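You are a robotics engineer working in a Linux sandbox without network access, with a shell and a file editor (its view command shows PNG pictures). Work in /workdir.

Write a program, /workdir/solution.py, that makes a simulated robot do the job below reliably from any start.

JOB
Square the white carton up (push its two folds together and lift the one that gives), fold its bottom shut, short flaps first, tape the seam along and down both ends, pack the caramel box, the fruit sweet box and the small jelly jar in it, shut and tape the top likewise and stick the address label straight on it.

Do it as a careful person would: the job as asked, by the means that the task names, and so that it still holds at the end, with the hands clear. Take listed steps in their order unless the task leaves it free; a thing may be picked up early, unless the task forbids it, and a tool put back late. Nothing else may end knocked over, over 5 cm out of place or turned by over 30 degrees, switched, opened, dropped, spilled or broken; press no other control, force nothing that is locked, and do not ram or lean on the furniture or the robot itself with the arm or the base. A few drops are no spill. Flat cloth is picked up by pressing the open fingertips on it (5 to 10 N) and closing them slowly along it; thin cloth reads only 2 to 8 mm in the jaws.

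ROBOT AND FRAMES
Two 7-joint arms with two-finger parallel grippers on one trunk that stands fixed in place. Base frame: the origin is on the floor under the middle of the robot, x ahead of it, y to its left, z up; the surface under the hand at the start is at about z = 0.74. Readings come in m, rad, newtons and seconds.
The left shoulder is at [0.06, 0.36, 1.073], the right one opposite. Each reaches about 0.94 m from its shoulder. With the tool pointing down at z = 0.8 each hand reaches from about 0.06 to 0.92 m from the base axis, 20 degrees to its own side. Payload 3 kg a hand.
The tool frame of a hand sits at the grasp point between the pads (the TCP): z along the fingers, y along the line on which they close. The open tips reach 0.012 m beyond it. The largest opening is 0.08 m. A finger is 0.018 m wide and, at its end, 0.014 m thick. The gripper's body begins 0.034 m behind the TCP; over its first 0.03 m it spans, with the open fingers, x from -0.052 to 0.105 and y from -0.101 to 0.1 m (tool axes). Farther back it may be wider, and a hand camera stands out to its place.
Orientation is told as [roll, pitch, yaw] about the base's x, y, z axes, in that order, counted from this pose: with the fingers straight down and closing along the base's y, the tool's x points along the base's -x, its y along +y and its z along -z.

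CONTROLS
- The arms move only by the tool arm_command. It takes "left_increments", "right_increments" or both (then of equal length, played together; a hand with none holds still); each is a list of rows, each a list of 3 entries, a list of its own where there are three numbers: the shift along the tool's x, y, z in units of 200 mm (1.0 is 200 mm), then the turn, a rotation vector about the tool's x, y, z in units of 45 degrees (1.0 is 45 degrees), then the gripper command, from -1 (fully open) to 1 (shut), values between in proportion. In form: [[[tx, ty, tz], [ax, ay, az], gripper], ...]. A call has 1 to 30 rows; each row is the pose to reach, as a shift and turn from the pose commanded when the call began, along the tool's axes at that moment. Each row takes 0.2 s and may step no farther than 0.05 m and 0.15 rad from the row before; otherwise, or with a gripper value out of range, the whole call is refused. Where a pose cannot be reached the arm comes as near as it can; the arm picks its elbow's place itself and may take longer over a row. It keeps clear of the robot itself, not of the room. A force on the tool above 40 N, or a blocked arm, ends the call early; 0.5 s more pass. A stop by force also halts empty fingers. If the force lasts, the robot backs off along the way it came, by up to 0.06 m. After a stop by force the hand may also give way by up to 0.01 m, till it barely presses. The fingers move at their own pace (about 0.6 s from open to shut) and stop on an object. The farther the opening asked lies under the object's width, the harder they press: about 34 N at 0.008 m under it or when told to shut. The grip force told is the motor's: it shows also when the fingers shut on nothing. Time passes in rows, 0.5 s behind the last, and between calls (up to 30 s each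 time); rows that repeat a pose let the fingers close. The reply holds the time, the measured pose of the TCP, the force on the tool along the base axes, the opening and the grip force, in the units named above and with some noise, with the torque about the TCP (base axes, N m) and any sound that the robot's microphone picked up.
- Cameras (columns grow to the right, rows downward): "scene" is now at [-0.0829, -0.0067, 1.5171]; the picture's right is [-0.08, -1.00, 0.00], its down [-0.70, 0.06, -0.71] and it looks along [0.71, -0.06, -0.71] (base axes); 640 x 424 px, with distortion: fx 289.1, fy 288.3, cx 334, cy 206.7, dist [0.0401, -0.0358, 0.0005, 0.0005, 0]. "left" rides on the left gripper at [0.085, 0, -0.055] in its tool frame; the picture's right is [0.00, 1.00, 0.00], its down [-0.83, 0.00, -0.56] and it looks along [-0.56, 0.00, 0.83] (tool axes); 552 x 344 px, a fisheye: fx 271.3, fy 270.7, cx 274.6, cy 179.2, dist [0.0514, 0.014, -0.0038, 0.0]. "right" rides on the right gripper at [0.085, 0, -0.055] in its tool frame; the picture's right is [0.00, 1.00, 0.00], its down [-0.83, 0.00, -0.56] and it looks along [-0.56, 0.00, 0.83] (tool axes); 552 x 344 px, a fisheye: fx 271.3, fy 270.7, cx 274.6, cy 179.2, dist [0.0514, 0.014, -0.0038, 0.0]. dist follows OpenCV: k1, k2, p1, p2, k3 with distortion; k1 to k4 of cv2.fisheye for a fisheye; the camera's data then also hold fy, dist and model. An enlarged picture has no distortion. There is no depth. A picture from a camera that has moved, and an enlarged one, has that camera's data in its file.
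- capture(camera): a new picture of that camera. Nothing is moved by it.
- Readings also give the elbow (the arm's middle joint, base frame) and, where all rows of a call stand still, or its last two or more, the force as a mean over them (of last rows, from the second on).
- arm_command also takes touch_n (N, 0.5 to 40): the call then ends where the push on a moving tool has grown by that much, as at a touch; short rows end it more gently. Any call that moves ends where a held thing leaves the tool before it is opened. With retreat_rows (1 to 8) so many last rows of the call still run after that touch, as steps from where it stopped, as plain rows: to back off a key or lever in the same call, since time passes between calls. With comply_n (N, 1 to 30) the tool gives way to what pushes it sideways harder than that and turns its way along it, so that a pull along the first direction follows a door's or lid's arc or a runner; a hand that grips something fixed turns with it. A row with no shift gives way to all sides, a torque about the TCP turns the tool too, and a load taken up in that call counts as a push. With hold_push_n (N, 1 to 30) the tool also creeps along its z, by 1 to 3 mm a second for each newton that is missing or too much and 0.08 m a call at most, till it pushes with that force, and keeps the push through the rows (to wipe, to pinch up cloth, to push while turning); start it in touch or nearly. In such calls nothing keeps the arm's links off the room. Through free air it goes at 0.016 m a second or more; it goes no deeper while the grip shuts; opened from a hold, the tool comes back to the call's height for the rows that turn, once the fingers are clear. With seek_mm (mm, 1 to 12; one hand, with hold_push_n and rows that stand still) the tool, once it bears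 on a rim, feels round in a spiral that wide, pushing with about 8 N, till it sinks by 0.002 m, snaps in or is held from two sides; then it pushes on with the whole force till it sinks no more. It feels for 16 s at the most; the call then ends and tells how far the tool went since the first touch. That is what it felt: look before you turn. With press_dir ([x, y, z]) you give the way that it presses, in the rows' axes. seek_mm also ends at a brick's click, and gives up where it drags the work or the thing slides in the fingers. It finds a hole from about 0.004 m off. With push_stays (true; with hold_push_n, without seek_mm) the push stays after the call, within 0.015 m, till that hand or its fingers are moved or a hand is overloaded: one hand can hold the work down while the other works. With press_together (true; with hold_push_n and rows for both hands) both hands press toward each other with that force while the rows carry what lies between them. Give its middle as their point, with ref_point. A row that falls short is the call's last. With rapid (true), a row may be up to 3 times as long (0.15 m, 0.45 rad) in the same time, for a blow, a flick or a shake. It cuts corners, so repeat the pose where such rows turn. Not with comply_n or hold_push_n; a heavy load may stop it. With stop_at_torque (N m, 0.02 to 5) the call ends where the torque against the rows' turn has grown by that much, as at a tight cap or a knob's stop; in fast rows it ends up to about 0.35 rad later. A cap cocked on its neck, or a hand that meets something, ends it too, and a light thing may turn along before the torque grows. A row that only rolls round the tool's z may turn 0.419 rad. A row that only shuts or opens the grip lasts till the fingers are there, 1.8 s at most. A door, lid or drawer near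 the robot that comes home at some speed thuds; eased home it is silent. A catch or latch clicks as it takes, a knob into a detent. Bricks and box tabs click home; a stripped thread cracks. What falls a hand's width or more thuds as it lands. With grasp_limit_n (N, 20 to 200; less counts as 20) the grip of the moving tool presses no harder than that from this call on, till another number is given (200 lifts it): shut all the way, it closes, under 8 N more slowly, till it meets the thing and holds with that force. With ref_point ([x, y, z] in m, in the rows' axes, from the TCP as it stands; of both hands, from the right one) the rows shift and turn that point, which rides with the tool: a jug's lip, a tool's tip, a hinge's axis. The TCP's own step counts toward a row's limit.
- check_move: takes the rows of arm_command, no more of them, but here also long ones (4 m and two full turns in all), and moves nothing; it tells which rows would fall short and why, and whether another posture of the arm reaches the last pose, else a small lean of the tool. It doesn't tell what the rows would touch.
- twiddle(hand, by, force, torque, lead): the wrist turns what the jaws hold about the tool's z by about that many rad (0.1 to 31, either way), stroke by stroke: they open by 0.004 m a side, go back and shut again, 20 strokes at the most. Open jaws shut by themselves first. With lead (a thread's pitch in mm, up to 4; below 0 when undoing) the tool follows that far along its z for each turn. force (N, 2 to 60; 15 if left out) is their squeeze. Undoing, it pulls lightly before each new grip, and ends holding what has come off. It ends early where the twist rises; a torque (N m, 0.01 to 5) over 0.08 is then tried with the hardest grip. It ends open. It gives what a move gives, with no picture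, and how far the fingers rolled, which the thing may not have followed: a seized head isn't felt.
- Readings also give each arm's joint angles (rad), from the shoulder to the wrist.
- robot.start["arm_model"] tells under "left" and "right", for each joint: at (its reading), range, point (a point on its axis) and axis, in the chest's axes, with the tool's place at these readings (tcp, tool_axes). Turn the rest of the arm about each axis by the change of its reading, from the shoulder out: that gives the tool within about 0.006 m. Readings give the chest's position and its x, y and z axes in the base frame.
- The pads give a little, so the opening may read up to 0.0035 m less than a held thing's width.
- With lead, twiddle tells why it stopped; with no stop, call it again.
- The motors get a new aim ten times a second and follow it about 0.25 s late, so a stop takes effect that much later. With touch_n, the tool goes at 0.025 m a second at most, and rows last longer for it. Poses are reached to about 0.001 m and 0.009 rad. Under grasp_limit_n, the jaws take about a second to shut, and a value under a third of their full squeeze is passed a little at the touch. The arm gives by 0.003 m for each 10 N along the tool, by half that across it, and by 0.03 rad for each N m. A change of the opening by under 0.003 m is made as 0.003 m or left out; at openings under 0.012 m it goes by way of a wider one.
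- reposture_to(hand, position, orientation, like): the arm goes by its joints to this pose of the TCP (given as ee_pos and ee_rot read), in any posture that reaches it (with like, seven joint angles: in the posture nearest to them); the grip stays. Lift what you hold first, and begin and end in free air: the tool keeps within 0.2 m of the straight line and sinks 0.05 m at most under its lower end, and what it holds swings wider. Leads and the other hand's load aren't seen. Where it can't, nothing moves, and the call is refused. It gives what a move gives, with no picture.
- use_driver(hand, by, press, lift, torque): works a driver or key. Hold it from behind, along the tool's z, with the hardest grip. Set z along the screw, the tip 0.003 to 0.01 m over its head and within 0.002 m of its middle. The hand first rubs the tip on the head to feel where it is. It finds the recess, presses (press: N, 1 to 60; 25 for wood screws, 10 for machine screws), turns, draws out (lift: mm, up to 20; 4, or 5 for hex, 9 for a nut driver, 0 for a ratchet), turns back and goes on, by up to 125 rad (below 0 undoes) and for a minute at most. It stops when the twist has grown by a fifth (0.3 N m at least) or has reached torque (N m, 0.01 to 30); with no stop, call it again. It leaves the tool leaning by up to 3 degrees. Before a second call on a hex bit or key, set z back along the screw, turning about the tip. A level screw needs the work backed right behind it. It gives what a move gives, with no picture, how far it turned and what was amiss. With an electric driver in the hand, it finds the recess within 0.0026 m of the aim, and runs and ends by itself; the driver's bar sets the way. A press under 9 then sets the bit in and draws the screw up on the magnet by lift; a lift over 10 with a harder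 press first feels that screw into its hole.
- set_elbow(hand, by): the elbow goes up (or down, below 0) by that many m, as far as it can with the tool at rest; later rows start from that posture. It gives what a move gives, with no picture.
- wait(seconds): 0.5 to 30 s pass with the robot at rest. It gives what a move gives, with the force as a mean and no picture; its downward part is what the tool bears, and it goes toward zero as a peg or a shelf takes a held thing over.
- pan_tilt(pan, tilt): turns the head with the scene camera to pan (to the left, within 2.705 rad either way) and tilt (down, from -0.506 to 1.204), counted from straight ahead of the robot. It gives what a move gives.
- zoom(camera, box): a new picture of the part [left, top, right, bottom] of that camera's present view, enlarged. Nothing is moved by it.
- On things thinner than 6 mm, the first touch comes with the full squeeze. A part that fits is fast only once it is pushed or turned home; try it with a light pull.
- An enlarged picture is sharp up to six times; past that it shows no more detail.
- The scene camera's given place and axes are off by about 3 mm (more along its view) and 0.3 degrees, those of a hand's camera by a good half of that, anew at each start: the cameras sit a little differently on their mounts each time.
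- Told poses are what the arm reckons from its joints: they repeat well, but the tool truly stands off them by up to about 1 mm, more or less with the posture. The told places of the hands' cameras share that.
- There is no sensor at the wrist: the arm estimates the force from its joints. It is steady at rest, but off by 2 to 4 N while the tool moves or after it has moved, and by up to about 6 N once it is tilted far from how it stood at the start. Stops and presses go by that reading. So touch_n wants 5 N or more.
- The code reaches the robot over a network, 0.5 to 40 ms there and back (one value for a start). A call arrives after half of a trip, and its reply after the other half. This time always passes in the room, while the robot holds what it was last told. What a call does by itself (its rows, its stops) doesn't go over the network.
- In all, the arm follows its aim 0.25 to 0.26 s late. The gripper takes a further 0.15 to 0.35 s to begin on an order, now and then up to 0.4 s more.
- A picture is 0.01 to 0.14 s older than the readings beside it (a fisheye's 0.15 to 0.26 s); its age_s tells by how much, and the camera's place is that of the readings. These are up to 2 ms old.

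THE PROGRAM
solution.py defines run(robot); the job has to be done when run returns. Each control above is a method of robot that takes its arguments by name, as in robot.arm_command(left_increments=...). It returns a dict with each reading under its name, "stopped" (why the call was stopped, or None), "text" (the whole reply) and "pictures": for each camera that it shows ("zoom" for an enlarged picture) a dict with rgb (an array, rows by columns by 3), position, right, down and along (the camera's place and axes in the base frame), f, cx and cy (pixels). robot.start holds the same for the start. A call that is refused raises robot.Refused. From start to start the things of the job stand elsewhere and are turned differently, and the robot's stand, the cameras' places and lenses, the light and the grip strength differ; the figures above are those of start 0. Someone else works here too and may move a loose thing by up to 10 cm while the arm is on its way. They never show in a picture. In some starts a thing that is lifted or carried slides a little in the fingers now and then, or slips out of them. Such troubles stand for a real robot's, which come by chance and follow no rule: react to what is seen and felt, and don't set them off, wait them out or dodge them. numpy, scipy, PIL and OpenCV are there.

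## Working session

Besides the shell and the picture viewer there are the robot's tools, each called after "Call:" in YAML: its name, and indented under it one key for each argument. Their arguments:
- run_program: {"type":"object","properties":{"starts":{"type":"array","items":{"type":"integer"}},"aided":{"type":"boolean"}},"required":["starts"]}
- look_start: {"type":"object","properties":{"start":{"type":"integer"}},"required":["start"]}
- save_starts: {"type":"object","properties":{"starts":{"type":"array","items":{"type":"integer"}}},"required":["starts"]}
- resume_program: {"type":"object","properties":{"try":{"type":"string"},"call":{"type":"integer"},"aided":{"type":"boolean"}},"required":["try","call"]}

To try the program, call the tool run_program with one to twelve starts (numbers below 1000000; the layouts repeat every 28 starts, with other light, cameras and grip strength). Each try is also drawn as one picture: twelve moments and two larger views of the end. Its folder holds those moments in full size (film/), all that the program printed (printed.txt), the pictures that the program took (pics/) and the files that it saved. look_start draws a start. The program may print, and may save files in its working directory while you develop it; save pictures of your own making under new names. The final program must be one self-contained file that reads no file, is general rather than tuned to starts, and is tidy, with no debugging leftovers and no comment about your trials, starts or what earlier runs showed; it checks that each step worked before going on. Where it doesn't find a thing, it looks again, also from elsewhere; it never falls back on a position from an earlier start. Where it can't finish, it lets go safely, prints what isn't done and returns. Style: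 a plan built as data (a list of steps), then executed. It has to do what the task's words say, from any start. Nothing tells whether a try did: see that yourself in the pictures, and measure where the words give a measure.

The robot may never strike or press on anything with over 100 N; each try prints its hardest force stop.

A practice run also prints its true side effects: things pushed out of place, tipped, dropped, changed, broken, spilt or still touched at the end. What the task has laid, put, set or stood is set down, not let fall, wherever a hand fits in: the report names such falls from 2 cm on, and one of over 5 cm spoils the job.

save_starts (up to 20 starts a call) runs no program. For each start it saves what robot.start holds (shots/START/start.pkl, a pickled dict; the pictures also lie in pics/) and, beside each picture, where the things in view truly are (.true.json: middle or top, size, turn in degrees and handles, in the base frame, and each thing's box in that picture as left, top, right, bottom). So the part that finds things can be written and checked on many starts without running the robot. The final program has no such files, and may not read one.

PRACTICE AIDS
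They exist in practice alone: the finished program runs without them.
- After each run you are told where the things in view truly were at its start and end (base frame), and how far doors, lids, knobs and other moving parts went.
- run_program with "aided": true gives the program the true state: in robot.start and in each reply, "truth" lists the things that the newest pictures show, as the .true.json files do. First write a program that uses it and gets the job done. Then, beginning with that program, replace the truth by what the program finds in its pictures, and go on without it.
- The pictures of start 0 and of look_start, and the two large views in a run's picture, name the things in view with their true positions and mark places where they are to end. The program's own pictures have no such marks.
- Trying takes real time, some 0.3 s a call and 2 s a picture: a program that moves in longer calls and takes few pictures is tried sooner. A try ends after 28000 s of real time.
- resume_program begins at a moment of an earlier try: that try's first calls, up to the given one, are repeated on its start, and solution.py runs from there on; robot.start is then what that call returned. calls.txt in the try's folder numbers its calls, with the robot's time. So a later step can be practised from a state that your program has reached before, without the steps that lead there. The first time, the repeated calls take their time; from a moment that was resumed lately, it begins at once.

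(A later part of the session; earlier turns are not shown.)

```bash
cd /workdir && cat src/a_geom.py src/b_arm.py src/c_rig.py
```

```text
import cv2
import numpy as np
from scipy import ndimage
from scipy.optimize import least_squares
from scipy.sparse.csgraph import dijkstra
from scipy.spatial.transform import Rotation

# ---------------------------------------------------------------- geometry

X, Y, Z = np.eye(3)
TABLE = 0.74
HANDS = ('left', 'right')
DOWN = np.diag([-1.0, 1.0, -1.0])


class Failed(Exception):
    """A step did not work."""


def vec(*a):
    return np.array(a, float)


def sin(deg):
    return np.sin(np.radians(deg))


def cos(deg):
    return np.cos(np.radians(deg))


def norm(v):
    return np.linalg.norm(v, axis=-1)


def unit(v):
    return v / norm(v)[..., None]


def heading(v):
    return np.degrees(np.arctan2(v[1], v[0]))


def wrap(deg, period=360):
    return (deg + period / 2) % period - period / 2


def turn(axis, deg):
    return Rotation.from_rotvec(axis * np.radians(deg)).as_matrix()


def axes(z, x):
    """The frame with this z axis whose x axis is nearest to x."""
    z = unit(z)
    x = unit(x - z * (x @ z))
    return np.stack([x, np.cross(z, x), z], 1)


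def steps(a, b, size):
    return np.linspace(a, b, int(np.ceil(abs(b - a) / size)) + 1)


class Pose:
    """Place and axes of a tool, with the opening of its jaws."""

    def __init__(self, p, R, opening=0.0):
        self.p, self.R, self.opening = np.array(p, float), R, opening

    def __add__(self, shift):
        return Pose(self.p + shift, self.R, self.opening)

    def __sub__(self, shift):
        return Pose(self.p - shift, self.R, self.opening)

    def jaws(self, opening):
        return Pose(self.p, self.R, opening)

    def turned(self, R, about):
        return Pose(about + R @ (self.p - about), R @ self.R, self.opening)


def between(poses, step=0.03, angle=0.12):
    """Evenly spaced poses through the given ones, without the first."""
    out = []
    for a, b in zip(poses, poses[1:]):
        rv = Rotation.from_matrix(a.R.T @ b.R).as_rotvec()
        n = int(max(1, np.ceil(norm(b.p - a.p) / step), np.ceil(norm(rv) / angle)))
        for k in np.arange(1, n + 1) / n:
            out.append(Pose(a.p + (b.p - a.p) * k, a.R @ Rotation.from_rotvec(rv * k).as_matrix(), b.opening))
    return out


class Box:
    """A block in the room: middle, axes and half sizes."""

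    def __init__(self, c, R, half):
        self.c, self.R, self.half = np.array(c, float), R, np.array(half, float)

    def at(self, *local):
        return self.c + self.R @ vec(*local)

    def distance(self, points):
        d = np.abs((points - self.c) @ self.R) - self.half
        return norm(np.maximum(d, 0)) + np.minimum(d.max(-1), 0)


# ---------------------------------------------------------------- arm model
# The links are those of the right arm; the left arm is its mirror image.

LINKS = [(0, 0, 0), (0, 0, -1), (0, 0.316, 1), (0.0825, 0, 1), (-0.0825, 0.384, -1), (0, 0, 1), (0.088, 0, 1)]
Q_LOW = vec(-2.862, -1.728, -2.862, 0.47, -2.862, -0.576, -3.648)
Q_HIGH = vec(2.862, 1.728, 2.862, 3.037, 2.862, 3.124, 2.077)
Q_SIGN = vec(1, 1, 1, -1, 1, -1, 1)
Q_ZERO = vec(0, 0, 0, 0, 0, np.pi, 0)
Q_EASY = vec(0.2, 0.3, 0.1, 1.9, 0.0, 1.1, -0.3)
SHOULDER = vec(0.06, -0.36, 1.0732)
FLIP = {'left': vec(1, -1, 1), 'right': vec(1, 1, 1)}

# Balls that cover the arm: link, middle in its frame, radius.
ARM_BALLS = [(0, 0, 0, -0.25, 0.1), (0, 0, 0, -0.13, 0.075), (0, 0, -0.06, 0, 0.065), (0, 0, 0.06, 0, 0.065),
             (2, 0, 0, -0.2, 0.065), (2, 0, 0, -0.1, 0.06), (2, 0.08, 0.06, 0, 0.06), (3, 0, 0, 0.06, 0.06),
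             (3, 0, 0, 0, 0.06), (3, -0.08, 0.08, 0, 0.06), (4, 0, 0, -0.22, 0.06), (4, 0, 0.045, -0.17, 0.05),
             (4, 0, 0.08, -0.11, 0.035), (4, 0, 0.09, -0.06, 0.035), (4, 0, 0.07, 0, 0.06), (5, 0, 0, 0, 0.055),
             (5, 0.088, 0.035, 0, 0.048), (5, 0.088, -0.01, 0, 0.05), (5, 0.045, 0.02, 0, 0.055),
             (6, 0, 0, 0.075, 0.046), (6, 0.04, 0.04, 0.08, 0.03)]
HAND_BALLS = np.array(
    [(x, y, z, 0.016) for y in np.linspace(-0.086, 0.086, 7)
     for x, z in ((-0.008, -0.05), (0.008, -0.05), (-0.016, -0.085), (0.016, -0.085))]
    + [(0.085, 0, -0.057, 0.021), (0.055, 0, -0.08, 0.012), (-0.04, 0, -0.055, 0.015), (-0.04, 0, -0.075, 0.015)])
FOOT = 4        # the first balls stand on the trunk
WRIST = 15      # the first ball of the wrist


def chain(Q):
    """Origins and axes of the seven links and the tool, for each row of joint angles."""
    n = len(Q)
    p, R = np.tile(SHOULDER, (n, 1)), np.tile(np.eye(3), (n, 1, 1))
    ps, Rs = [], []
    for (a, d, s), t in zip(LINKS, (Q_ZERO + Q_SIGN * Q).T):
        x, y, z = R[..., 0], R[..., 1], R[..., 2]
        if s:
            y, z = s * z, -s * y
        c, sn = np.cos(t)[:, None], np.sin(t)[:, None]
        p, R = p + a * x + d * z, np.stack([c * x + sn * y, c * y - sn * x, z], -1)
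        ps.append(p)
        Rs.append(R)
    return np.stack(ps + [p + 0.207 * R[..., 2]], 1), np.stack(Rs + [R * vec(-1, -1, 1)], 1)


def tool_pose(hand, q):
    p, R = chain(q[None])
    f = FLIP[hand]
    return Pose(p[0, 7] * f, R[0, 7] * np.outer(f, f))


def jacobian(p, R):
    z = R[:, :7, :, 2] * Q_SIGN[:, None]
    return np.concatenate([np.cross(z, p[:, 7:] - p[:, :7]), 0.3 * z], 2)


def slack(Q):
    return np.minimum(Q - Q_LOW, Q_HIGH - Q).min(-1)


def solve(hand, pose, Q, rounds=6):
    """From each row of Q, the nearest joint angles that reach the pose, and by how much they miss."""
    f = FLIP[hand]
    goal_p, goal_R = pose.p * f, pose.R * np.outer(f, f)
    for i in range(rounds + 1):
        p, R = chain(Q)
        twist = Rotation.from_matrix(goal_R @ R[:, 7].transpose(0, 2, 1)).as_rotvec()
        error = np.hstack([goal_p - p[:, 7], 0.3 * twist])
        if i == rounds or norm(error).max() < 2e-4:
            return Q, norm(error)
        Jt = jacobian(p, R)
        for _ in range(2):
            dq = (Jt @ np.linalg.solve(Jt.transpose(0, 2, 1) @ Jt + 1e-4 * np.eye(6), error[..., None]))[..., 0]
            stuck = ((Q <= Q_LOW) & (dq < 0)) | ((Q >= Q_HIGH) & (dq > 0))
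            if not stuck.any():
                break
            Jt = Jt * ~stuck[..., None]
        Q = np.clip(Q + dq / np.maximum(1, np.abs(dq).max(1, keepdims=True) / 0.5), Q_LOW, Q_HIGH)


def follow(hand, poses, Q):
    """Joint angles along the poses from each row of Q, and the worst miss of each."""
    track, worst = [], np.zeros(len(Q))
    for pose in poses:
        Q, miss = solve(hand, pose, Q, 4)
        track.append(Q)
        worst = np.maximum(worst, miss)
    return np.stack(track, 1), worst


def stances(hand, pose, seeds):
    """Closely spaced joint angles that all put the tool at this pose."""
    Q, miss = solve(hand, pose, seeds, 25)
    found = np.zeros((0, 7))
    for _ in range(12):
        known = len(found)
        for q in Q[miss < 5e-4]:
            if (norm(found - q) > 0.14).all():
                found = np.vstack([found, q])
        if len(found) == known:
            break
        idle = 0.18 * np.linalg.svd(jacobian(*chain(found[known:])))[0][..., 6]
        Q, miss = solve(hand, pose, np.clip(np.vstack([found[known:] + idle, found[known:] - idle]), Q_LOW, Q_HIGH))
    return found


def body(hand, Q, extra=()):
    """Middles and radii of the balls that cover arm and hand, and of more that ride on the tool."""
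    p, R = chain(Q)
    on_tool = np.vstack([HAND_BALLS, *extra])
    balls = np.vstack([ARM_BALLS, np.insert(on_tool, 0, 7, axis=1)])
    link = balls[:, 0].astype(int)
    return (p[:, link] + np.einsum('nkij,kj->nki', R[:, link], balls[:, 1:4])) * FLIP[hand], balls[:, 4]


def finger_balls(opening):
    return [(0, s * (opening / 2 + y), z, r) for s in (-1, 1) for y, z, r in ((0.007, 0.002, 0.011), (0.013, -0.02, 0.014))]


# ---------------------------------------------------------------- moving the robot

def other(hand):
    return HANDS[hand == 'left']


class Rig:
    """The robot, with what is known of the room round it."""

    def __init__(self, robot):
        self.robot = robot
        self.reading = robot.wait(seconds=0.5)
        self.opening = {h: self.width(h) for h in HANDS}
        self.load = {h: [] for h in HANDS}
        self.room = {'table': Box((1.0, 0, TABLE - 0.2), np.eye(3), (0.62, 1.5, 0.2)),
                     'trunk': Box((-0.15, 0, 1.0), np.eye(3), (0.15, 0.13, 0.62))}
        self.random = np.random.default_rng(0)
        self.seeds = np.clip(self.random.normal(Q_EASY, 1.0, (70, 7)), Q_LOW, Q_HIGH)

    def joints(self, hand):
        return np.array(self.reading[hand + '_joint angles'])

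    def pose(self, hand):
        R = Rotation.from_euler('xyz', self.reading[hand + '_ee_rot']).as_matrix() @ DOWN
        return Pose(self.reading[hand + '_ee_pos'], R, self.opening[hand])

    def force(self, hand):
        return np.array(self.reading[hand + '_ft_force'])

    def width(self, hand):
        return self.reading[hand + '_grip_width']

    def play(self, paths, **options):
        """Runs the rows of one hand or both; tells whether they were stopped early."""
        count = max(map(len, paths.values()))
        for first in range(0, count, 30):
            rows = {}
            for hand, path in paths.items():
                now = self.pose(hand)
                part = [path[min(i, len(path) - 1)] for i in range(first, min(count, first + 30))]
                rows[hand + '_increments'] = [
                    [(now.R.T @ (to.p - now.p) / 0.2).tolist(),
                     (Rotation.from_matrix(now.R.T @ to.R).as_rotvec(degrees=True) / 45).tolist(),
                     float(np.clip(1 - to.opening / 0.04, -1, 1))] for to in part]
                self.opening[hand] = part[-1].opening
            self.reading = self.robot.arm_command(**rows, **options)
            if self.reading['stopped']:
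                return True
        return False

    def move(self, hand, *poses, step=0.02, **options):
        return self.play({hand: between([self.pose(hand), *poses], step)}, **options)

    def move_both(self, goals, step=0.02, **options):
        return self.play({h: between([self.pose(h), goals[h]], step) for h in goals}, **options)

    def jaws(self, hand, opening, **options):
        self.play({hand: [self.pose(hand).jaws(opening)]}, **options)

    def balls(self, hand, Q, opening=None):
        fingers = finger_balls(self.opening[hand] if opening is None else opening)
        return body(hand, Q, fingers + self.load[hand])

    def clearance(self, hand, Q, ignore=(), opening=None):
        """For each row of joint angles, the least gap between this arm and anything else."""
        middles, radii = self.balls(hand, Q, opening)
        gaps = [(box.distance(middles[:, FOOT:]) - radii[FOOT:]).min(1)
                for name, box in self.room.items() if name.split()[0] not in ignore]
        near = norm(middles[:, WRIST:, None] - middles[:, None, :FOOT + 1])
        gaps.append((near - radii[WRIST:, None] - radii[:FOOT + 1]).min((1, 2)) - 0.02)
        if 'arm' not in ignore:
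            theirs, sizes = self.balls(other(hand), self.joints(other(hand))[None])
            gaps.append((norm(middles[:, :, None] - theirs) - radii[:, None] - sizes).min((1, 2)) - 0.01)
        return np.min(gaps, 0)

    def rate(self, hand, legs, ignore):
        """Joint tracks along the first leg, each with the cost of that leg and those after it."""
        poses = legs[0]
        Q = stances(hand, poses[0], np.vstack([self.joints(hand), self.seeds]))
        if not len(Q):
            return np.zeros((0, 1, 7)), np.zeros(0)
        tracks, miss = follow(hand, poses[:1] + between(poses, 0.04, 0.15), Q)
        costs = np.full(len(Q), np.inf)
        for i in np.flatnonzero(miss < 1e-3):
            track = tracks[i]
            middles, radii = body(hand, track)
            links = min((box.distance(middles[:, FOOT:WRIST]) - radii[FOOT:WRIST]).min() for box in self.room.values())
            if links > 0.015 and self.clearance(hand, track, ignore, poses[0].opening).min() > 0:
                moves = norm(np.diff(track, axis=0))
                costs[i] = (0.1 * norm(track - Q_EASY).mean() + 0.05 * moves.sum() + np.maximum(0, moves - 0.4).sum()
                            + 3 * max(0, 0.3 - slack(track).min()) + 10 * max(0, 0.07 - links))
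        able = np.isfinite(costs)
        if legs[1:] and able.any():
            costs[able] += [cost for cost, _ in self.onward(hand, tracks[able, -1], legs[1:], ignore)]
        return tracks, costs

    def onward(self, hand, Q, legs, ignore):
        """For each row of Q, the cost of these legs and the swing of the elbow that goes before them."""
        tracks, costs = self.rate(hand, legs, ignore)
        if not np.isfinite(costs).any():
            return [(np.inf, [])] * len(Q)
        free = self.clearance(hand, tracks[:, 0], ignore) > 0
        nodes = np.vstack([Q, tracks[free, 0]])
        apart = norm(nodes[:, None] - nodes) + 1e-4
        lengths, before = dijkstra(apart * (apart < 0.35), indices=range(len(Q)), return_predecessors=True)
        best = []
        for i, totals in enumerate(0.05 * lengths[:, len(Q):] + costs[free]):
            way = [len(Q) + totals.argmin()]
            while before[i, way[0]] >= 0:
                way.insert(0, before[i, way[0]])
            best.append((totals.min(), [q for q in nodes[way] if norm(q - Q[i]) > 0.05]))
        return best

    def postures(self, hand, poses, ignore=(), then=()):
        """Joint tracks on which the arm can follow these poses and then further legs, best first, with their costs."""
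        tracks, costs = self.rate(hand, [poses, *then], ignore)
        costs = costs + 0.05 * norm(tracks[:, 0] - self.joints(hand))
        return [(costs[i], tracks[i]) for i in np.argsort(costs) if np.isfinite(costs[i])]

    def route(self, hand, goal):
        """Joint angles by way of which the arm gets to the goal through free air."""
        start = self.joints(hand)
        ends = self.clearance(hand, np.array([start, goal])) - 0.002

        def free(a, b):
            Q = np.linspace(a, b, int(np.abs(b - a).max() / 0.04) + 2)
            need = np.minimum(ends[0] + 0.04 * norm(Q - start), ends[1] + 0.04 * norm(Q - goal))
            return (self.clearance(hand, Q) > np.minimum(0.03, need)).all()

        if free(start, goal):
            return [goal]
        trees = [[[start]], [[goal]]]
        for i in range(600):
            share = self.random.uniform(-0.2, 1.2)
            via = np.clip(self.random.normal(start + share * (goal - start), min(0.8, 0.15 + i / 200)), Q_LOW + 0.05, Q_HIGH - 0.05)
            if self.clearance(hand, via[None])[0] < 0.03:
                continue
            joined = []
            for tree in trees:
                nearest = sorted(tree[1:], key=lambda branch: norm(branch[-1] - via))[:2]
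                branch = next((b for b in tree[:1] + nearest if free(b[-1], via)), None)
                if branch:
                    tree.append(branch + [via])
                    joined.append(branch)
            if len(joined) == 2:
                return joined[0][1:] + [via] + joined[1][::-1]
        return None

    def swing(self, hand, goal):
        start = self.joints(hand)
        for q in np.linspace(start, goal, int(np.abs(goal - start)[:6].max() / 0.7) + 2)[1:]:
            to = tool_pose(hand, q)
            self.reading = self.robot.reposture_to(
                hand=hand, position=to.p.tolist(), like=q.tolist(),
                orientation=Rotation.from_matrix(to.R @ DOWN).as_euler('xyz').tolist())
            if self.reading['stopped']:
                raise Failed('the %s arm met something' % hand)

    def travel(self, hand, choices):
        """Takes the arm to the beginning of the first of these joint tracks that it can get to."""
        for _, track in choices[:6]:
            way = self.route(hand, track[0])
            try:
                for q in way or []:
                    self.swing(hand, q)
            except self.robot.Refused:
                continue
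            if way:
                return
        raise Failed('the %s arm finds no way there' % hand)

    def approach(self, hand, poses, ignore=(), then=()):
        self.travel(hand, self.postures(hand, poses, ignore, then))

    def swivel(self, hand, poses, ignore=(), then=()):
        """Swings the elbow, with the tool at rest, to where the arm can best follow these poses."""
        (cost, way), = self.onward(hand, self.joints(hand)[None], [[self.pose(hand), *poses], *then], ignore)
        if np.isinf(cost):
            raise Failed('the %s arm cannot go on from here' % hand)
        for q in way:
            self.swing(hand, q)
```

```bash
cd /workdir && cat src/d_view.py src/d_wthings.py src/e_paths.py
```

```text
# ---------------------------------------------------------------- pictures

class View:
    """A picture with its camera and the balls that cover the robot's own parts."""

    def __init__(self, picture, middles, radii):
        self.data = picture
        self.eye = np.array(picture['position'])
        self.R = np.array([picture['right'], picture['down'], picture['along']])
        self.rgb = np.asarray(picture['rgb'], np.float32)
        outside = norm(middles - self.eye) > radii + 0.01
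        self.middles, self.radii = middles[outside] - self.eye, radii[outside]

    def pixels(self, points):
        local = (points - self.eye) @ self.R.T
        x, y = np.moveaxis(local[..., :2] / np.maximum(local[..., 2:], 1e-3), -1, 0)
        r2 = x * x + y * y + 1e-12
        k = self.data.get('dist')
        if self.data.get('model') == 'fisheye':
            t = np.arctan(np.sqrt(r2))
            x, y = np.array([x, y]) * t * np.polyval([*k[::-1], 1], t * t) / np.sqrt(r2)
        elif k is not None:
            scale = np.polyval([k[4], k[1], k[0], 1], np.minimum(r2, 2.2))
            x, y = (x * scale + 2 * k[2] * x * y + k[3] * (r2 + 2 * x * x),
                    y * scale + 2 * k[3] * x * y + k[2] * (r2 + 2 * y * y))
        return self.data['cx'] + self.data['f'] * x, self.data['cy'] + self.data.get('fy', self.data['f']) * y

    def hidden(self, points):
        rays = (points - self.eye).astype(np.float32)
        far = norm(rays)
        hit = np.zeros(far.shape, bool)
        for middle, radius in zip(self.middles.astype(np.float32), self.radii):
            depth = rays @ middle / far
            hit |= (depth > np.sqrt(middle @ middle - radius ** 2)) & (depth < far)
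        return hit

    def colours(self, points):
        """The colour in which each point shows; not a number outside the picture or behind the robot."""
        x, y = self.pixels(points)
        rgb = np.stack([ndimage.map_coordinates(self.rgb[..., i], [y, x], order=1, cval=np.nan) for i in range(3)], -1)
        rgb[self.hidden(points)] = np.nan
        return rgb


def plane(box, size):
    """A grid of points over the top of a box."""
    a, b = (np.arange(-h, h + size / 2, size) for h in box.half[:2])
    return box.at(0, 0, box.half[2]) + a[:, None, None] * box.R[:, 0] + b[:, None] * box.R[:, 1]


def ramp(value, low, high):
    return np.clip((value - low) / (high - low), 0, 1)


def tint(rgb, a, b):
    """How much stronger one channel is than another."""
    return np.log((rgb[..., a] + 6) / (rgb[..., b] + 6))


# How well the colours inside and outside of an edge suit each kind of edge, from 0 to 1.

def any_edge(inside, outside):
    return ramp(norm(np.log((inside + 10) / (outside + 10))), 0.08, 0.45)


def white_edge(inside, outside):
    return ramp(np.log((inside[..., 2] + 10) / (outside[..., 2] + 10)), 0.05, 0.35) * ramp(tint(inside, 0, 2), 0.5, 0.3)


def yellow_rim(inside, outside):
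    return white_edge(inside, outside) * ramp(tint(outside, 1, 2) - tint(outside, 0, 1), 0.05, 0.3)


def green_rim(inside, outside):
    return white_edge(inside, outside) * ramp(tint(outside, 1, 0) - tint(inside, 1, 0), -0.02, 0.08)


def dark_rim(inside, outside):
    return ramp(np.log((inside[..., 0] + 10) / (outside[..., 0] + 10)), 0.2, 0.7) * ramp(tint(outside, 0, 2), 0.25, 0.05)


def red_edge(inside, outside):
    return ramp(tint(inside, 0, 1) - tint(outside, 0, 1), 0.05, 0.3) * ramp(tint(inside, 0, 1), 0.55, 0.8)


def gold_edge(inside, outside):
    gold = ramp(tint(inside, 1, 2) - tint(inside, 0, 1), 0.0, 0.2) * ramp(tint(inside, 0, 1), 0.5, 0.38)
    return any_edge(inside, outside) * np.maximum(gold, ramp(inside[..., 0], 205, 230))


def wood_edge(inside, outside):
    return any_edge(inside, outside) * ramp(tint(inside, 0, 2), 0.1, 0.25)


class Outline:
    """Points on the edges of a thing, each with its way along the edge, its way outward and its kind of edge."""

    def __init__(self, *parts):
        self.points, self.along, self.out, self.kinds = (np.concatenate(column) for column in zip(*parts))


def edges(corners, kind, spacing=0.008, closed=True):
    """Part of an outline: level edges that run anticlockwise."""
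    corners = np.array(corners, float)
    points, along = [], []
    for a, b in zip(corners, np.roll(corners, -1, 0)[:None if closed else -1]):
        count = max(1, round(norm(b - a) / spacing))
        points += [a + (b - a) * (i + 0.5) / count for i in range(count)]
        along += [unit(b - a)] * count
    return points, along, np.cross(along, Z), [kind] * len(points)


def oblong(a, b, z, x=0.0, y=0.0):
    return [(x + a, y - b, z), (x + a, y + b, z), (x - a, y + b, z), (x - a, y - b, z)]


def circle(radius, z, x=0.0, y=0.0):
    return [(x + radius * cos(a), y + radius * sin(a), z) for a in range(0, 360, 15)]


def spot(view, outline, area, yaws, cell=0.003, skip=()):
    """The best place (x, y, yaw) for an outline within an area, and how well it suits there."""
    margin = int(norm(outline.points[:, :2]).max() / cell) + 2
    level = TABLE + outline.points[:, 2].mean()
    grid = plane(Box((*area.c[:2], level), area.R, (*(area.half[:2] + margin * cell), 0)), cell)
    rgb = view.colours(grid)
    for box in skip:
        rgb[box.distance(grid * (1, 1, 0) + Z * box.c[2]) < 0] = np.nan
    shifted = [cv2.warpAffine(rgb, np.float32([[1, 0, 1.2 * sin(a)], [0, 1, 1.2 * cos(a)]]), rgb.shape[1::-1])
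               for a in range(0, 360, 30)]
    suits = {kind: [cv2.blur(cv2.dilate(np.nan_to_num(kind(shifted[k], shifted[k - 6])), np.ones((2, 2))), (2, 2), anchor=(0, 0))
                    for k in range(12)] for kind in set(outline.kinds)}
    rows, columns = np.array(grid.shape[:2]) - 2 * margin
    best = (-1, None)
    for yaw in yaws:
        R = area.R.T @ turn(Z, yaw)
        total = np.zeros((rows, columns), np.float32)
        for point, out, kind in zip(outline.points @ R.T, outline.out @ R.T, outline.kinds):
            i, j = np.round(point[:2] / cell).astype(int) + margin
            total += suits[kind][round(heading(out) / 30)][i:i + rows, j:j + columns]
        i, j = np.unravel_index(total.argmax(), total.shape)
        if total[i, j] > best[0]:
            best = total[i, j], vec(*grid[i + margin, j + margin, :2], yaw)
    return best[1], best[0] / len(outline.points)


def on_table(outline):
    """A model for fit(): the outline at x, y and yaw."""
    def model(x, y, yaw):
        R = turn(Z, yaw)
        return Outline((outline.points @ R.T + (x, y, TABLE), outline.along @ R.T, outline.out @ R.T, outline.kinds))
    return model


def fit(views, model, guess, doubt, reach=0.008):
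    """The numbers that lay the model's outline on the edges in the views, and the share of it that is found."""
    values = guess = np.array(guess, float)
    for span in (reach, reach / 2, 0.003):
        outline, marks, seen = model(*values), [], 0
        for view in views:
            rays = outline.points - view.eye
            across = unit(np.cross(outline.along, rays))
            across *= np.sign((across * outline.out).sum(1, keepdims=True))
            pixel = np.median(norm(rays)) / view.data['f']
            offsets = np.arange(-span - pixel, span + 1.01 * pixel, pixel / 4)
            rgb = view.colours(outline.points[:, None] + offsets[:, None] * across[:, None])
            inside, outside, offsets = rgb[:, :-8], rgb[:, 8:], offsets[4:-4]
            strength = norm(inside - outside)
            shown = np.isfinite(strength).all(1)
            suits = np.array([kind(i, o) for kind, i, o in zip(outline.kinds, inside, outside)])
            strength = np.nan_to_num(strength * (ndimage.maximum_filter1d(np.nan_to_num(suits), 7) > 0.15))
            pick = (strength * np.exp(-0.5 * (offsets / span) ** 2)).argmax(1)
            good = shown & (strength.max(1) > 8)
            marks.append((good, (outline.points + offsets[pick, None] * across)[good], across[good]))
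            seen += shown.sum()

        def misses(values):
            points = model(*values).points
            return np.hstack([((points[good] - mark) * across).sum(1) / 0.0008 for good, mark, across in marks])

        values = least_squares(lambda v: np.hstack([misses(v), (v - guess) / doubt]), values, loss='cauchy', x_scale=doubt).x
    return values, (np.abs(misses(values)) < 2.5).sum() / max(seen, 0.4 * len(outline.points))


# ---------------------------------------------------------------- the things

GOODS = {'fruit sweet box': vec(0.11, 0.048, 0.03), 'caramel box': vec(0.095, 0.052, 0.034),
         'jelly jar': vec(0.052, 0.052, 0.058)}
OUTLINES = {
    'table': Outline(edges(oblong(0.35, 0.7, 0), wood_edge, 0.03)),
    'leaflet': Outline(edges([(0.03, 0.21, 0), (0, 0.21, 0), (0, -0.21, 0), (0.03, -0.21, 0)], white_edge, 0.01, False)),
    'flat carton': Outline(edges(oblong(0.204, 0.137, 0.012, 0.085), white_edge, 0.012)),
    'gun': Outline(edges(oblong(0.06, 0.011, 0.044, -0.092, -0.018), red_edge), edges(circle(0.038, 0.054, 0.037, 0.008), red_edge)),
    'label': Outline(edges([(-0.03, -0.038, 0.075), *oblong(0.057, 0.038, 0.075)[:2], (-0.03, 0.038, 0.075)], dark_rim, closed=False),
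                     edges(oblong(0.057, 0.038, 0.075)[2:], white_edge, closed=False)),
    'fruit sweet box': Outline(edges(oblong(0.05, 0.019, 0.03), green_rim)),
    'caramel box': Outline(edges(oblong(0.0425, 0.021, 0.034), yellow_rim)),
    'jelly jar': Outline(edges(circle(0.022, 0.058), gold_edge))}


# ---------------------------------------------------------------- paths of the hands
# A standing carton is a Box round its walls with the axes u (along the seam, to the right), w (away) and up.

LONG, WIDE, HIGH, FLAP, CARD = 0.12, 0.085, 0.053, 0.084, 0.0035    # half lengths of the walls; flap; thickness
SIDE = {'left': -1, 'right': 1}
TIP, TIP_HALF, TIP_THICK = 0.012, 0.0088, 0.014
GUN_GRIP, GUN_ROLLER = vec(-0.041, -0.018, 0), vec(0.141, -0.05, 0)
GUN_TOOL = axes(vec(sin(25), 0, -cos(25)), X)


def leaning(toward, deg, camera):
    """Tool axes with the fingers down and the wrist leaning toward a level direction."""
    return axes(-Z * cos(deg) - toward * sin(deg), camera)


def on_flap(hinge, out, angle, reach, R, corners):
    """The open hand with these corners of its fingertips on the outside of a flap that is folded so far."""
    along, normal = Z * cos(angle) - out * sin(angle), out * cos(angle) + Z * sin(angle)
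    corners = np.array(corners) @ R.T
    return Pose(hinge + along * (reach - corners.mean(0) @ along) + normal * (CARD - (corners @ normal).min()), R, 0.08)


def short_flap_path(carton, hand, lean, camera, end=170):
    u, w, _ = carton.R.T
    out = SIDE[hand] * u
    R = leaning(out, lean, camera * w)
    inward = -np.sign(R[:, 1] @ out)
    hinge = carton.c + out * LONG - w * camera * 0.026 + Z * (HIGH - CARD)
    arc = [on_flap(hinge, out, a, np.interp(a, [90, 130, 160], [0.05, 0.042, 0.034]), R,
                   [(0, inward * y, TIP) for y in (0.04, 0.04 + TIP_THICK)]) for a in steps(0, end, 4)]
    return [arc[0] + out * 0.025] + arc


def long_flap_path(carton, hand, lean, camera, end=92):
    out = -SIDE[hand] * carton.R[:, 1]
    R = leaning(out, lean, camera * out)
    arc = [on_flap(carton.c + out * WIDE + Z * HIGH, out, a, 0.047, R, [(x, 0, TIP) for x in (-TIP_HALF, TIP_HALF)])
           for a in steps(0, end, 4)]
    return [arc[0] + out * 0.025] + arc


def gun_at(carton, along, height, tilt):
    """The hand that has the roller at this place over the seam; the tilt is the handle's, from the left end upward."""
    u, w, _ = carton.R.T
    R = axes(-w, u * cos(tilt) - Z * sin(tilt))
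    return Pose(carton.at(along, 0, HIGH + CARD + height) + R @ (GUN_GRIP - GUN_ROLLER), R @ GUN_TOOL)


def tip_over_path(carton, hand, slant, first, camera):
    u, w, _ = carton.R.T
    out, back = SIDE[hand] * u, Z * cos(first) - w * sin(first)
    R = axes(-out * cos(slant) - back * sin(slant), camera * back)
    grip = Pose(carton.c + out * (LONG + CARD) - R @ vec(camera * TIP_HALF, 0, TIP), R, 0.04)
    path = [grip + out * 0.03, grip]
    for a in steps(0, 90, 4):
        rise = TABLE + (HIGH + FLAP) * cos(a) + (WIDE + CARD) * sin(a) + 0.015 - carton.c[2]
        path.append(grip.turned(turn(u, -a), carton.c) + Z * rise)
    return path + [path[-1] - Z * 0.015, path[-1] - Z * 0.015 + out * 0.03]
```

```bash
cd /workdir && cat dev/dbg.py dev/e1.py dev/fake.py dev/g0.py dev/l0.py dev/offl.py dev/t_see.py dev/mont.py
```

```text
# ---- dev helpers
import time as _time, os as _os
np.set_printoptions(suppress=True, linewidth=200)
def truth(rep): return {t['name']: t for t in rep.get('truth', [])}
def ang(rep):
    return ' '.join('%s=%.0f' % (''.join(w[0] for w in t['name'].split()[2:4]), t['now']) for t in sorted(rep.get('truth', []), key=lambda t: t['name'].split()[::-1]) if 'now' in t and 'flap' in t['name'] and abs(t['now']) > 1.5)
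def ctrue(rep):
    T = truth(rep); th = 90.0
    for n, f in (('left wall', 0), ('right wall', 0), ('back wall', 1)):
        if 'white carton ' + n in T: th = T['white carton ' + n]['now']; th = 180 - th if f else th
    e = vec(cos(th), 0, sin(th)); nr = vec(sin(th), 0, -cos(th))
    mid = {'front': -e * 0.085 - Z * 0.00175, 'back': e * 0.085 + Z * 0.00175, 'right': X * 0.12 + nr * 0.00175, 'left': -X * 0.12 - nr * 0.00175}
    M, P = [], []
    for n, t in T.items():
        wd = n.split()
        if n == 'white carton': M.append(mid['front']); P.append(t['centre'])
        elif wd[-1] == 'wall':
            M.append(mid[wd[2]]); P.append(t['centre'])
            M.append({'right': X * 0.12 - e * 0.085, 'back': X * 0.12 + e * 0.085, 'left': -X * 0.12 + e * 0.085}[wd[2]]); P.append(t['pivot'])
        elif wd[-1] == 'flap':
            M.append(mid[wd[2]] + Y * (0.0495 if wd[2] in ('left', 'right') else 0.053) * (1 if wd[3] == 'top' else -1)); P.append(t['pivot'])
    if len(M) < 3: return None
    M, P = np.array(M), np.array(P)
    R = Rotation.align_vectors(P - P.mean(0), M - M.mean(0))[0].as_matrix()
    return P.mean(0) - R @ M.mean(0), R, th
def say(rig, tag='', C=np.eye(3), rep=None):
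    r = rig.reading; c = ctrue(rep or r)
    print(tag, 't%.0f' % r['time'], 'FL', (C.T @ r['left_ft_force']).round(1), 'FR', (C.T @ r['right_ft_force']).round(1), ang(rep or r),
          '' if c is None else 'th=%.1f c=%s yaw=%.1f v=%s' % (c[2], c[0].round(3), heading(c[1][:, 0]), c[1][:, 1].round(2)), r.get('sound', ''))
class Spy:
    def __init__(s, r): s.r = r; s.start = r.start; s.Refused = r.Refused; s.t = 0; s.T = truth(r.start)
    def __getattr__(s, n):
        def f(**kw):
            try: rep = getattr(s.r, n)(**kw)
            except s.r.Refused as e: print('  REFUSED', n, str(e)[:200]); raise
            s.T.update(truth(rep))
            if rep.get('stopped') and 'as much as was asked' not in rep['stopped']: print('  STOP', rep['stopped'][:160])
            if n == 'reposture_to':
                d = np.abs(np.array(rep[kw['hand'] + '_joint angles']) - kw['like']).max()
                if d > 0.15: print('  reposture off by %.2f' % d, np.round(kw['like'], 2), rep[kw['hand'] + '_joint angles'])
            return rep
        return f
def zoomat(rig, cam, P, rad):
    if cam == 'scene':
        pos = vec(-0.083, 0, 1.517); pan, tilt = rig.reading['head pan, tilt']; R = turn(Z, np.degrees(pan)) @ turn(Y, np.degrees(tilt))
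        d = R.T @ (P - pos); c = vec(325 - 289 * d[1] / d[0], 210 - 289 * d[2] / d[0]); W, H = 640, 424
    else:
        t = rig.pose(cam); d = np.array([[0, 1, 0], [-0.8266, 0, -0.5628], [-0.5628, 0, 0.8266]]) @ (t.R.T @ (P - t.p) - vec(0.085, 0, -0.055))
        c = vec(275, 175) + 271 * unit(d[:2] + 1e-9) * np.arctan2(norm(d[:2]), d[2]); W, H = 552, 344
    h = 280 * rad / norm(d)
    return rig.robot.zoom(camera=cam, box=[int(round(v)) for v in (max(0, c[0] - h * 1.5), max(0, c[1] - h), min(W, c[0] + h * 1.5), min(H, c[1] + h))])
import pickle
def run(robot):
    robot = Spy(robot); rig = Rig(robot)
    for h in HANDS:
        rig.approach(h, [Pose((0.3, -SIDE[h] * 0.52, 1.15), DOWN, 0.08)])
    out = {'q': [rig.joints(h) for h in HANDS]}
    out['full'] = robot.capture(camera='scene')['pictures']['scene']
    out['z'] = [robot.zoom(camera='scene', box=b)['pictures']['zoom'] for b in ([90, 110, 350, 282], [280, 110, 540, 282])]
    out['T'] = robot.T
    pickle.dump(out, open('survey.pkl', 'wb'))
    robot.pan_tilt(pan=2.5, tilt=-0.4)
exec(''.join(open('/workdir/src/%s.py' % n).read() for n in ('a_geom', 'b_arm', 'c_rig')))
np.set_printoptions(suppress=True, linewidth=200)
class Fake:
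    def wait(s, **k): return {'left_joint angles': [-0.5, -0.3, 0, 2.4, 0, 1, 0], 'right_joint angles': [-0.5, -0.3, 0, 2.4, 0, 1, 0], 'left_grip_width': 0.08, 'right_grip_width': 0.08}
def best(rig, h, path, ign=('carton', 'arm')):
    f = rig.postures(h, path, ign)
    return (np.minimum(f[0][1] - Q_LOW, Q_HIGH - f[0][1]).min(), f[0][1]) if f else (-1, None)
from PIL import Image, ImageDraw
def draw(rig, qs, name='view/m.png', views=((-90, 90), (180, 10), (-60, 25)), S=420):
    """qs: list of {hand: q}; one row of views each."""
    W = 440; im = Image.new('RGB', (W * len(views), W * len(qs)), 'white')
    for r, q in enumerate(qs):
        for k, (az, el) in enumerate(views):
            sub = Image.new('RGB', (W, W), 'white'); d = ImageDraw.Draw(sub)
            if el == 90: right, up, to = -Y, X, Z
            else: to = vec(cos(az) * cos(el), sin(az) * cos(el), sin(el)); right = unit(np.cross(Z, to)); up = np.cross(to, right)
            P = lambda p: (W / 2 + S * 0.8 * (p - vec(0.45, 0, 1.05)) @ right, W / 2 - S * 0.8 * (p - vec(0.45, 0, 1.05)) @ up)
            for n, b in rig.room.items():
                for i in range(8):
                    s = np.array([(i >> j & 1) * 2 - 1 for j in range(3)])
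                    for j in range(3):
                        if s[j] < 0: t = s.copy(); t[j] = 1; d.line([P(b.at(*(s * b.half))), P(b.at(*(t * b.half)))], fill='black')
            B = []
            for h in q:
                m, rad = rig.balls(h, q[h][None]); n = len(rad) - len(rig.load[h])
                B += [(m[0, i] @ to, m[0, i], rad[i], (255, 160, 0) if i >= n else (120, 160, 255) if h == 'left' else (255, 150, 150)) for i in range(len(rad))]
            for _, m, rad, col in sorted(B, key=lambda b: b[0]):
                x, y = P(m); rad *= S * 0.8; d.ellipse([x - rad, y - rad, x + rad, y + rad], fill=col, outline='gray')
            im.paste(sub, (k * W, r * W))
    im.save('/workdir/' + name)
GRIP = vec(-0.041, -0.018, 0); ROLLER = vec(0.141, -0.05, 0); PHI = 25
GT = axes(vec(sin(PHI), 0, -cos(PHI)), X)
ROL = GT.T @ (ROLLER - GRIP)
def gun_load(): return [(*(GT.T @ (vec(x, y, 0) - GRIP)), r) for x, y, r in ((0.037, 0.008, 0.06), (0.13, -0.04, 0.03), (-0.14, -0.018, 0.02), (-0.1, -0.018, 0.02))]
class G:
    def __init__(s, rig, c, u, top):
        s.rig = rig; s.u = u; s.w = np.cross(Z, u); s.o = vec(c[0], c[1], top); s.C = np.stack([u, s.w, Z], 1)
    def at(s, a, b, h): return s.o + s.C @ vec(a, b, h)
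    def gun(s, a, h, g):
        R = axes(-s.w, s.u * cos(g) - Z * sin(g))
        return Pose(s.at(a, 0, h) + R @ (GRIP - ROLLER), R @ GT, 0)
    def hold(s, a, h=0, lean=20): return Pose(s.at(a, 0, 0.015 + h), axes(-Z * cos(lean) + s.u * sin(lean), -s.u), 0.08)
    def say(s, tag):
        rig = s.rig; say(rig, tag, s.C); T = truth(rig.reading); t = rig.pose('right')
        out = ['   roller', (s.C.T @ (t.p + t.R @ ROL - s.o)).round(4), 'tq', (s.C.T @ rig.reading['right_torque']).round(2), rig.width('right')]
        if 'red tape gun' in T: g = T['red tape gun']; out += ['gun off', (GT @ t.R.T @ (g['centre'] - t.p) + GRIP).round(3), (GT @ t.R.T @ (g['handles'][0] - t.p) + GRIP - vec(-0.0935, -0.018, 0)).round(3)]
        out += [v for k, v in T.items() if 'tape' in k and 'gun' not in k]
        print(*out)
def scene20(robot):
    robot = Spy(robot); rig = Rig(robot)
    c = vec(0.6005, -0.088, 0.879); u = turn(Z, -55.5) @ X; g = G(rig, c, u, c[2] + 0.0565)
    rig.room['carton'] = Box(c - Z * 0.04, g.C, (0.125, 0.09, 0.1))
    rig.room['leaflet'] = Box((1.05, -0.15, 0.87), np.eye(3), (0.14, 0.25, 0.14))
    rig.room['feeder'] = Box((0.502, -0.596, 0.777), np.eye(3), (0.07, 0.07, 0.04))
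    return robot, rig, g
def stroke(rig, g, K, step=0.005):
    for k in K:
        t, m = follow('right', between([rig.pose('right'), g.gun(*k)]), rig.joints('right')[None]); c = rig.clearance('right', t[0], ['carton']).min()
        if c < -0.008 or m[0] > 0.002: print('clear', c, m); raise SystemExit
        rig.move('right', g.gun(*k), step=step); g.say('along %s' % (k,)); print(rig.joints('right'))
def lscene(robot):
    robot = Spy(robot); rig = Rig(robot)
    d = turn(Z, -4) @ X; c = vec(0.476, -0.594, 0.815)
    rig.room['feeder'] = Box((0.502, -0.596, 0.777), axes(Z, d), (0.059, 0.06, 0.0375))
    rig.room['gun'] = Box((0.759, -0.453, 0.769), np.eye(3), (0.155, 0.065, 0.03))
    rig.room['leaflet'] = Box((1.05, -0.15, 0.87), np.eye(3), (0.14, 0.25, 0.14))
    return robot, rig, c, d
def lsay(rig, tag):
    print(tag, 'F', rig.force('right').round(1), 'w', rig.width('right'), rig.pose('right').p.round(4), [{k: v for k, v in t.items() if k not in ('box', 'name')} for n, t in truth(rig.reading).items() if 'address' in n], rig.reading.get('sound', ''))
import json, glob, pickle, os, sys, time
exec(''.join(open(f).read() for f in sorted(glob.glob('/workdir/src/*.py'))))
np.set_printoptions(suppress=True, linewidth=200)
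from PIL import Image
def loadpic(f):
    d = json.load(open(f[:-4] + '.json')); d['rgb'] = np.array(Image.open(f).convert('RGB')); return d
def robot_balls(ql, qr, op=(0.08, 0.08)):
    B = [body(h, np.array(q)[None], finger_balls(o)) for h, q, o in zip(HANDS, (ql, qr), op)]
    return np.vstack([b[0][0] for b in B]), np.hstack([b[1] for b in B])
def startview(s, cam='scene'):
    d = pickle.load(open(f'/workdir/shots/{s}/start.pkl', 'rb'))
    return View(d['pictures'][cam], *robot_balls(d['left_joint angles'], d['right_joint angles']))
def T0(s):
    T = {}
    for c in ['scene', 'left', 'right']:
        for t in json.load(open(f'/workdir/shots/{s}/pics/000_{c}.true.json'))['things']: T.setdefault(t['name'], t)
    return T
def u8(a): return np.ascontiguousarray(np.nan_to_num(a).clip(0, 255).astype(np.uint8))
def sheet(ims, cols, name='view/m.png', labels=None):
    H = max(i.shape[0] for i in ims); W = max(i.shape[1] for i in ims)
    out = np.zeros((-(-len(ims) // cols) * H, cols * W, 3), np.uint8)
    for k, im in enumerate(ims):
        im = u8(im if im.ndim == 3 else np.dstack([im] * 3))
        if labels is not None: cv2.putText(im, str(labels[k]), (3, 12), 0, 0.42, (255, 255, 0), 1)
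        out[k // cols * H:k // cols * H + im.shape[0], k % cols * W:k % cols * W + im.shape[1]] = im
    Image.fromarray(out).save('/workdir/' + name)
exec(open('/workdir/dev/offl.py').read())
NAMES = {'flat carton': 'white carton inside', 'gun': 'red tape gun', 'label': 'address label', 'fruit sweet box': 'fruit sweet box', 'caramel box': 'caramel box', 'jelly jar': 'small jelly jar'}
def true_xyz(T, n):
    if NAMES[n] not in T: return None
    t = T[NAMES[n]]
    if n == 'flat carton': return vec(*(t['top'] + turn(Z, t['yaw']) @ Y * 0.0475)[:2], t['yaw'])
    return vec(*t['centre'][:2], t['yaw'] + (90 if n == 'label' else 0))
def overlay(v, outs):
    im = u8(v.rgb * 1.2)
    for o in outs:
        for x, y in zip(*v.pixels(o.points)): cv2.circle(im, (int(round(x)), int(round(y))), 1, (0, 255, 255), -1)
    return im
def err(x, t, n):
    return '   -   ' if t is None else '%2.0f/%4.1f' % (1000 * norm((x - t)[:2]), 0 if 'jar' in n else wrap(x[2] - t[2], 180))
if __name__ == '__main__':
  ims = []
  for s in range(28):
    v = startview(s); T = T0(s); t0 = time.time()
    x, sc = spot(v, OUTLINES['table'], Box((0.85, 0, 0), np.eye(3), (0.2, 0.4, 0)), range(-20, 21), 0.008)
    table = Box((*x[:2], 0), turn(Z, x[2]), (0.35, 0.7, 0)); row = ['%2d edge %.3f y %.2f yaw %3d %.2f' % (s, table.c @ table.R[:, 0] - 0.35, table.c @ table.R[:, 1], x[2], sc)]
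    outs = [on_table(OUTLINES['table'])(*x)]
    for n, yaws, cell in (('flat carton', range(-130, -45, 2), 0.006), ('gun', range(-60, 61, 3), 0.003), ('label', range(-60, 61, 4), 0.003), ('fruit sweet box', range(0, 180, 5), 0.003), ('caramel box', range(0, 180, 5), 0.003), ('jelly jar', [0], 0.003)):
        x, sc = spot(v, OUTLINES[n], Box(table.at(-0.07, 0, 0), table.R, (0.28, 0.7, 0)), yaws, cell)
        x, q = fit([v], on_table(OUTLINES[n]), x, vec(0.01, 0.01, 5)); outs.append(on_table(OUTLINES[n])(*x))
        row.append('%s %s %.2f %.2f' % (n[:2], err(x, true_xyz(T, n), n), sc, q))
    print(' | '.join(row), '%.0fs' % (time.time() - t0)); ims.append(overlay(v, outs)[60:320, 40:600])
  sheet(ims[:12], 3)
import sys,cv2,numpy as np
def mont(files,out,cols=3,scale=1.0,crop=None):
    ims=[]
    for f in files:
        im=cv2.imread(f)
        if crop: im=im[crop[1]:crop[3],crop[0]:crop[2]]
        im=cv2.resize(im,None,fx=scale,fy=scale,interpolation=cv2.INTER_AREA if scale<1 else cv2.INTER_CUBIC)
        cv2.putText(im,'/'.join(f.split('/')[-3:])[-30:].replace('/pics/',' '),(3,12),0,0.4,(0,255,255),1)
        ims.append(im)
    h=max(i.shape[0] for i in ims); w=max(i.shape[1] for i in ims)
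    rows=(len(ims)+cols-1)//cols
    M=np.zeros((rows*h,cols*w,3),np.uint8)
    for k,im in enumerate(ims): M[k//cols*h:k//cols*h+im.shape[0],k%cols*w:k%cols*w+im.shape[1]]=im
    cv2.imwrite(out,M)
if __name__=='__main__':
    mont(sys.argv[4:],sys.argv[1],int(sys.argv[2]),float(sys.argv[3]))
```

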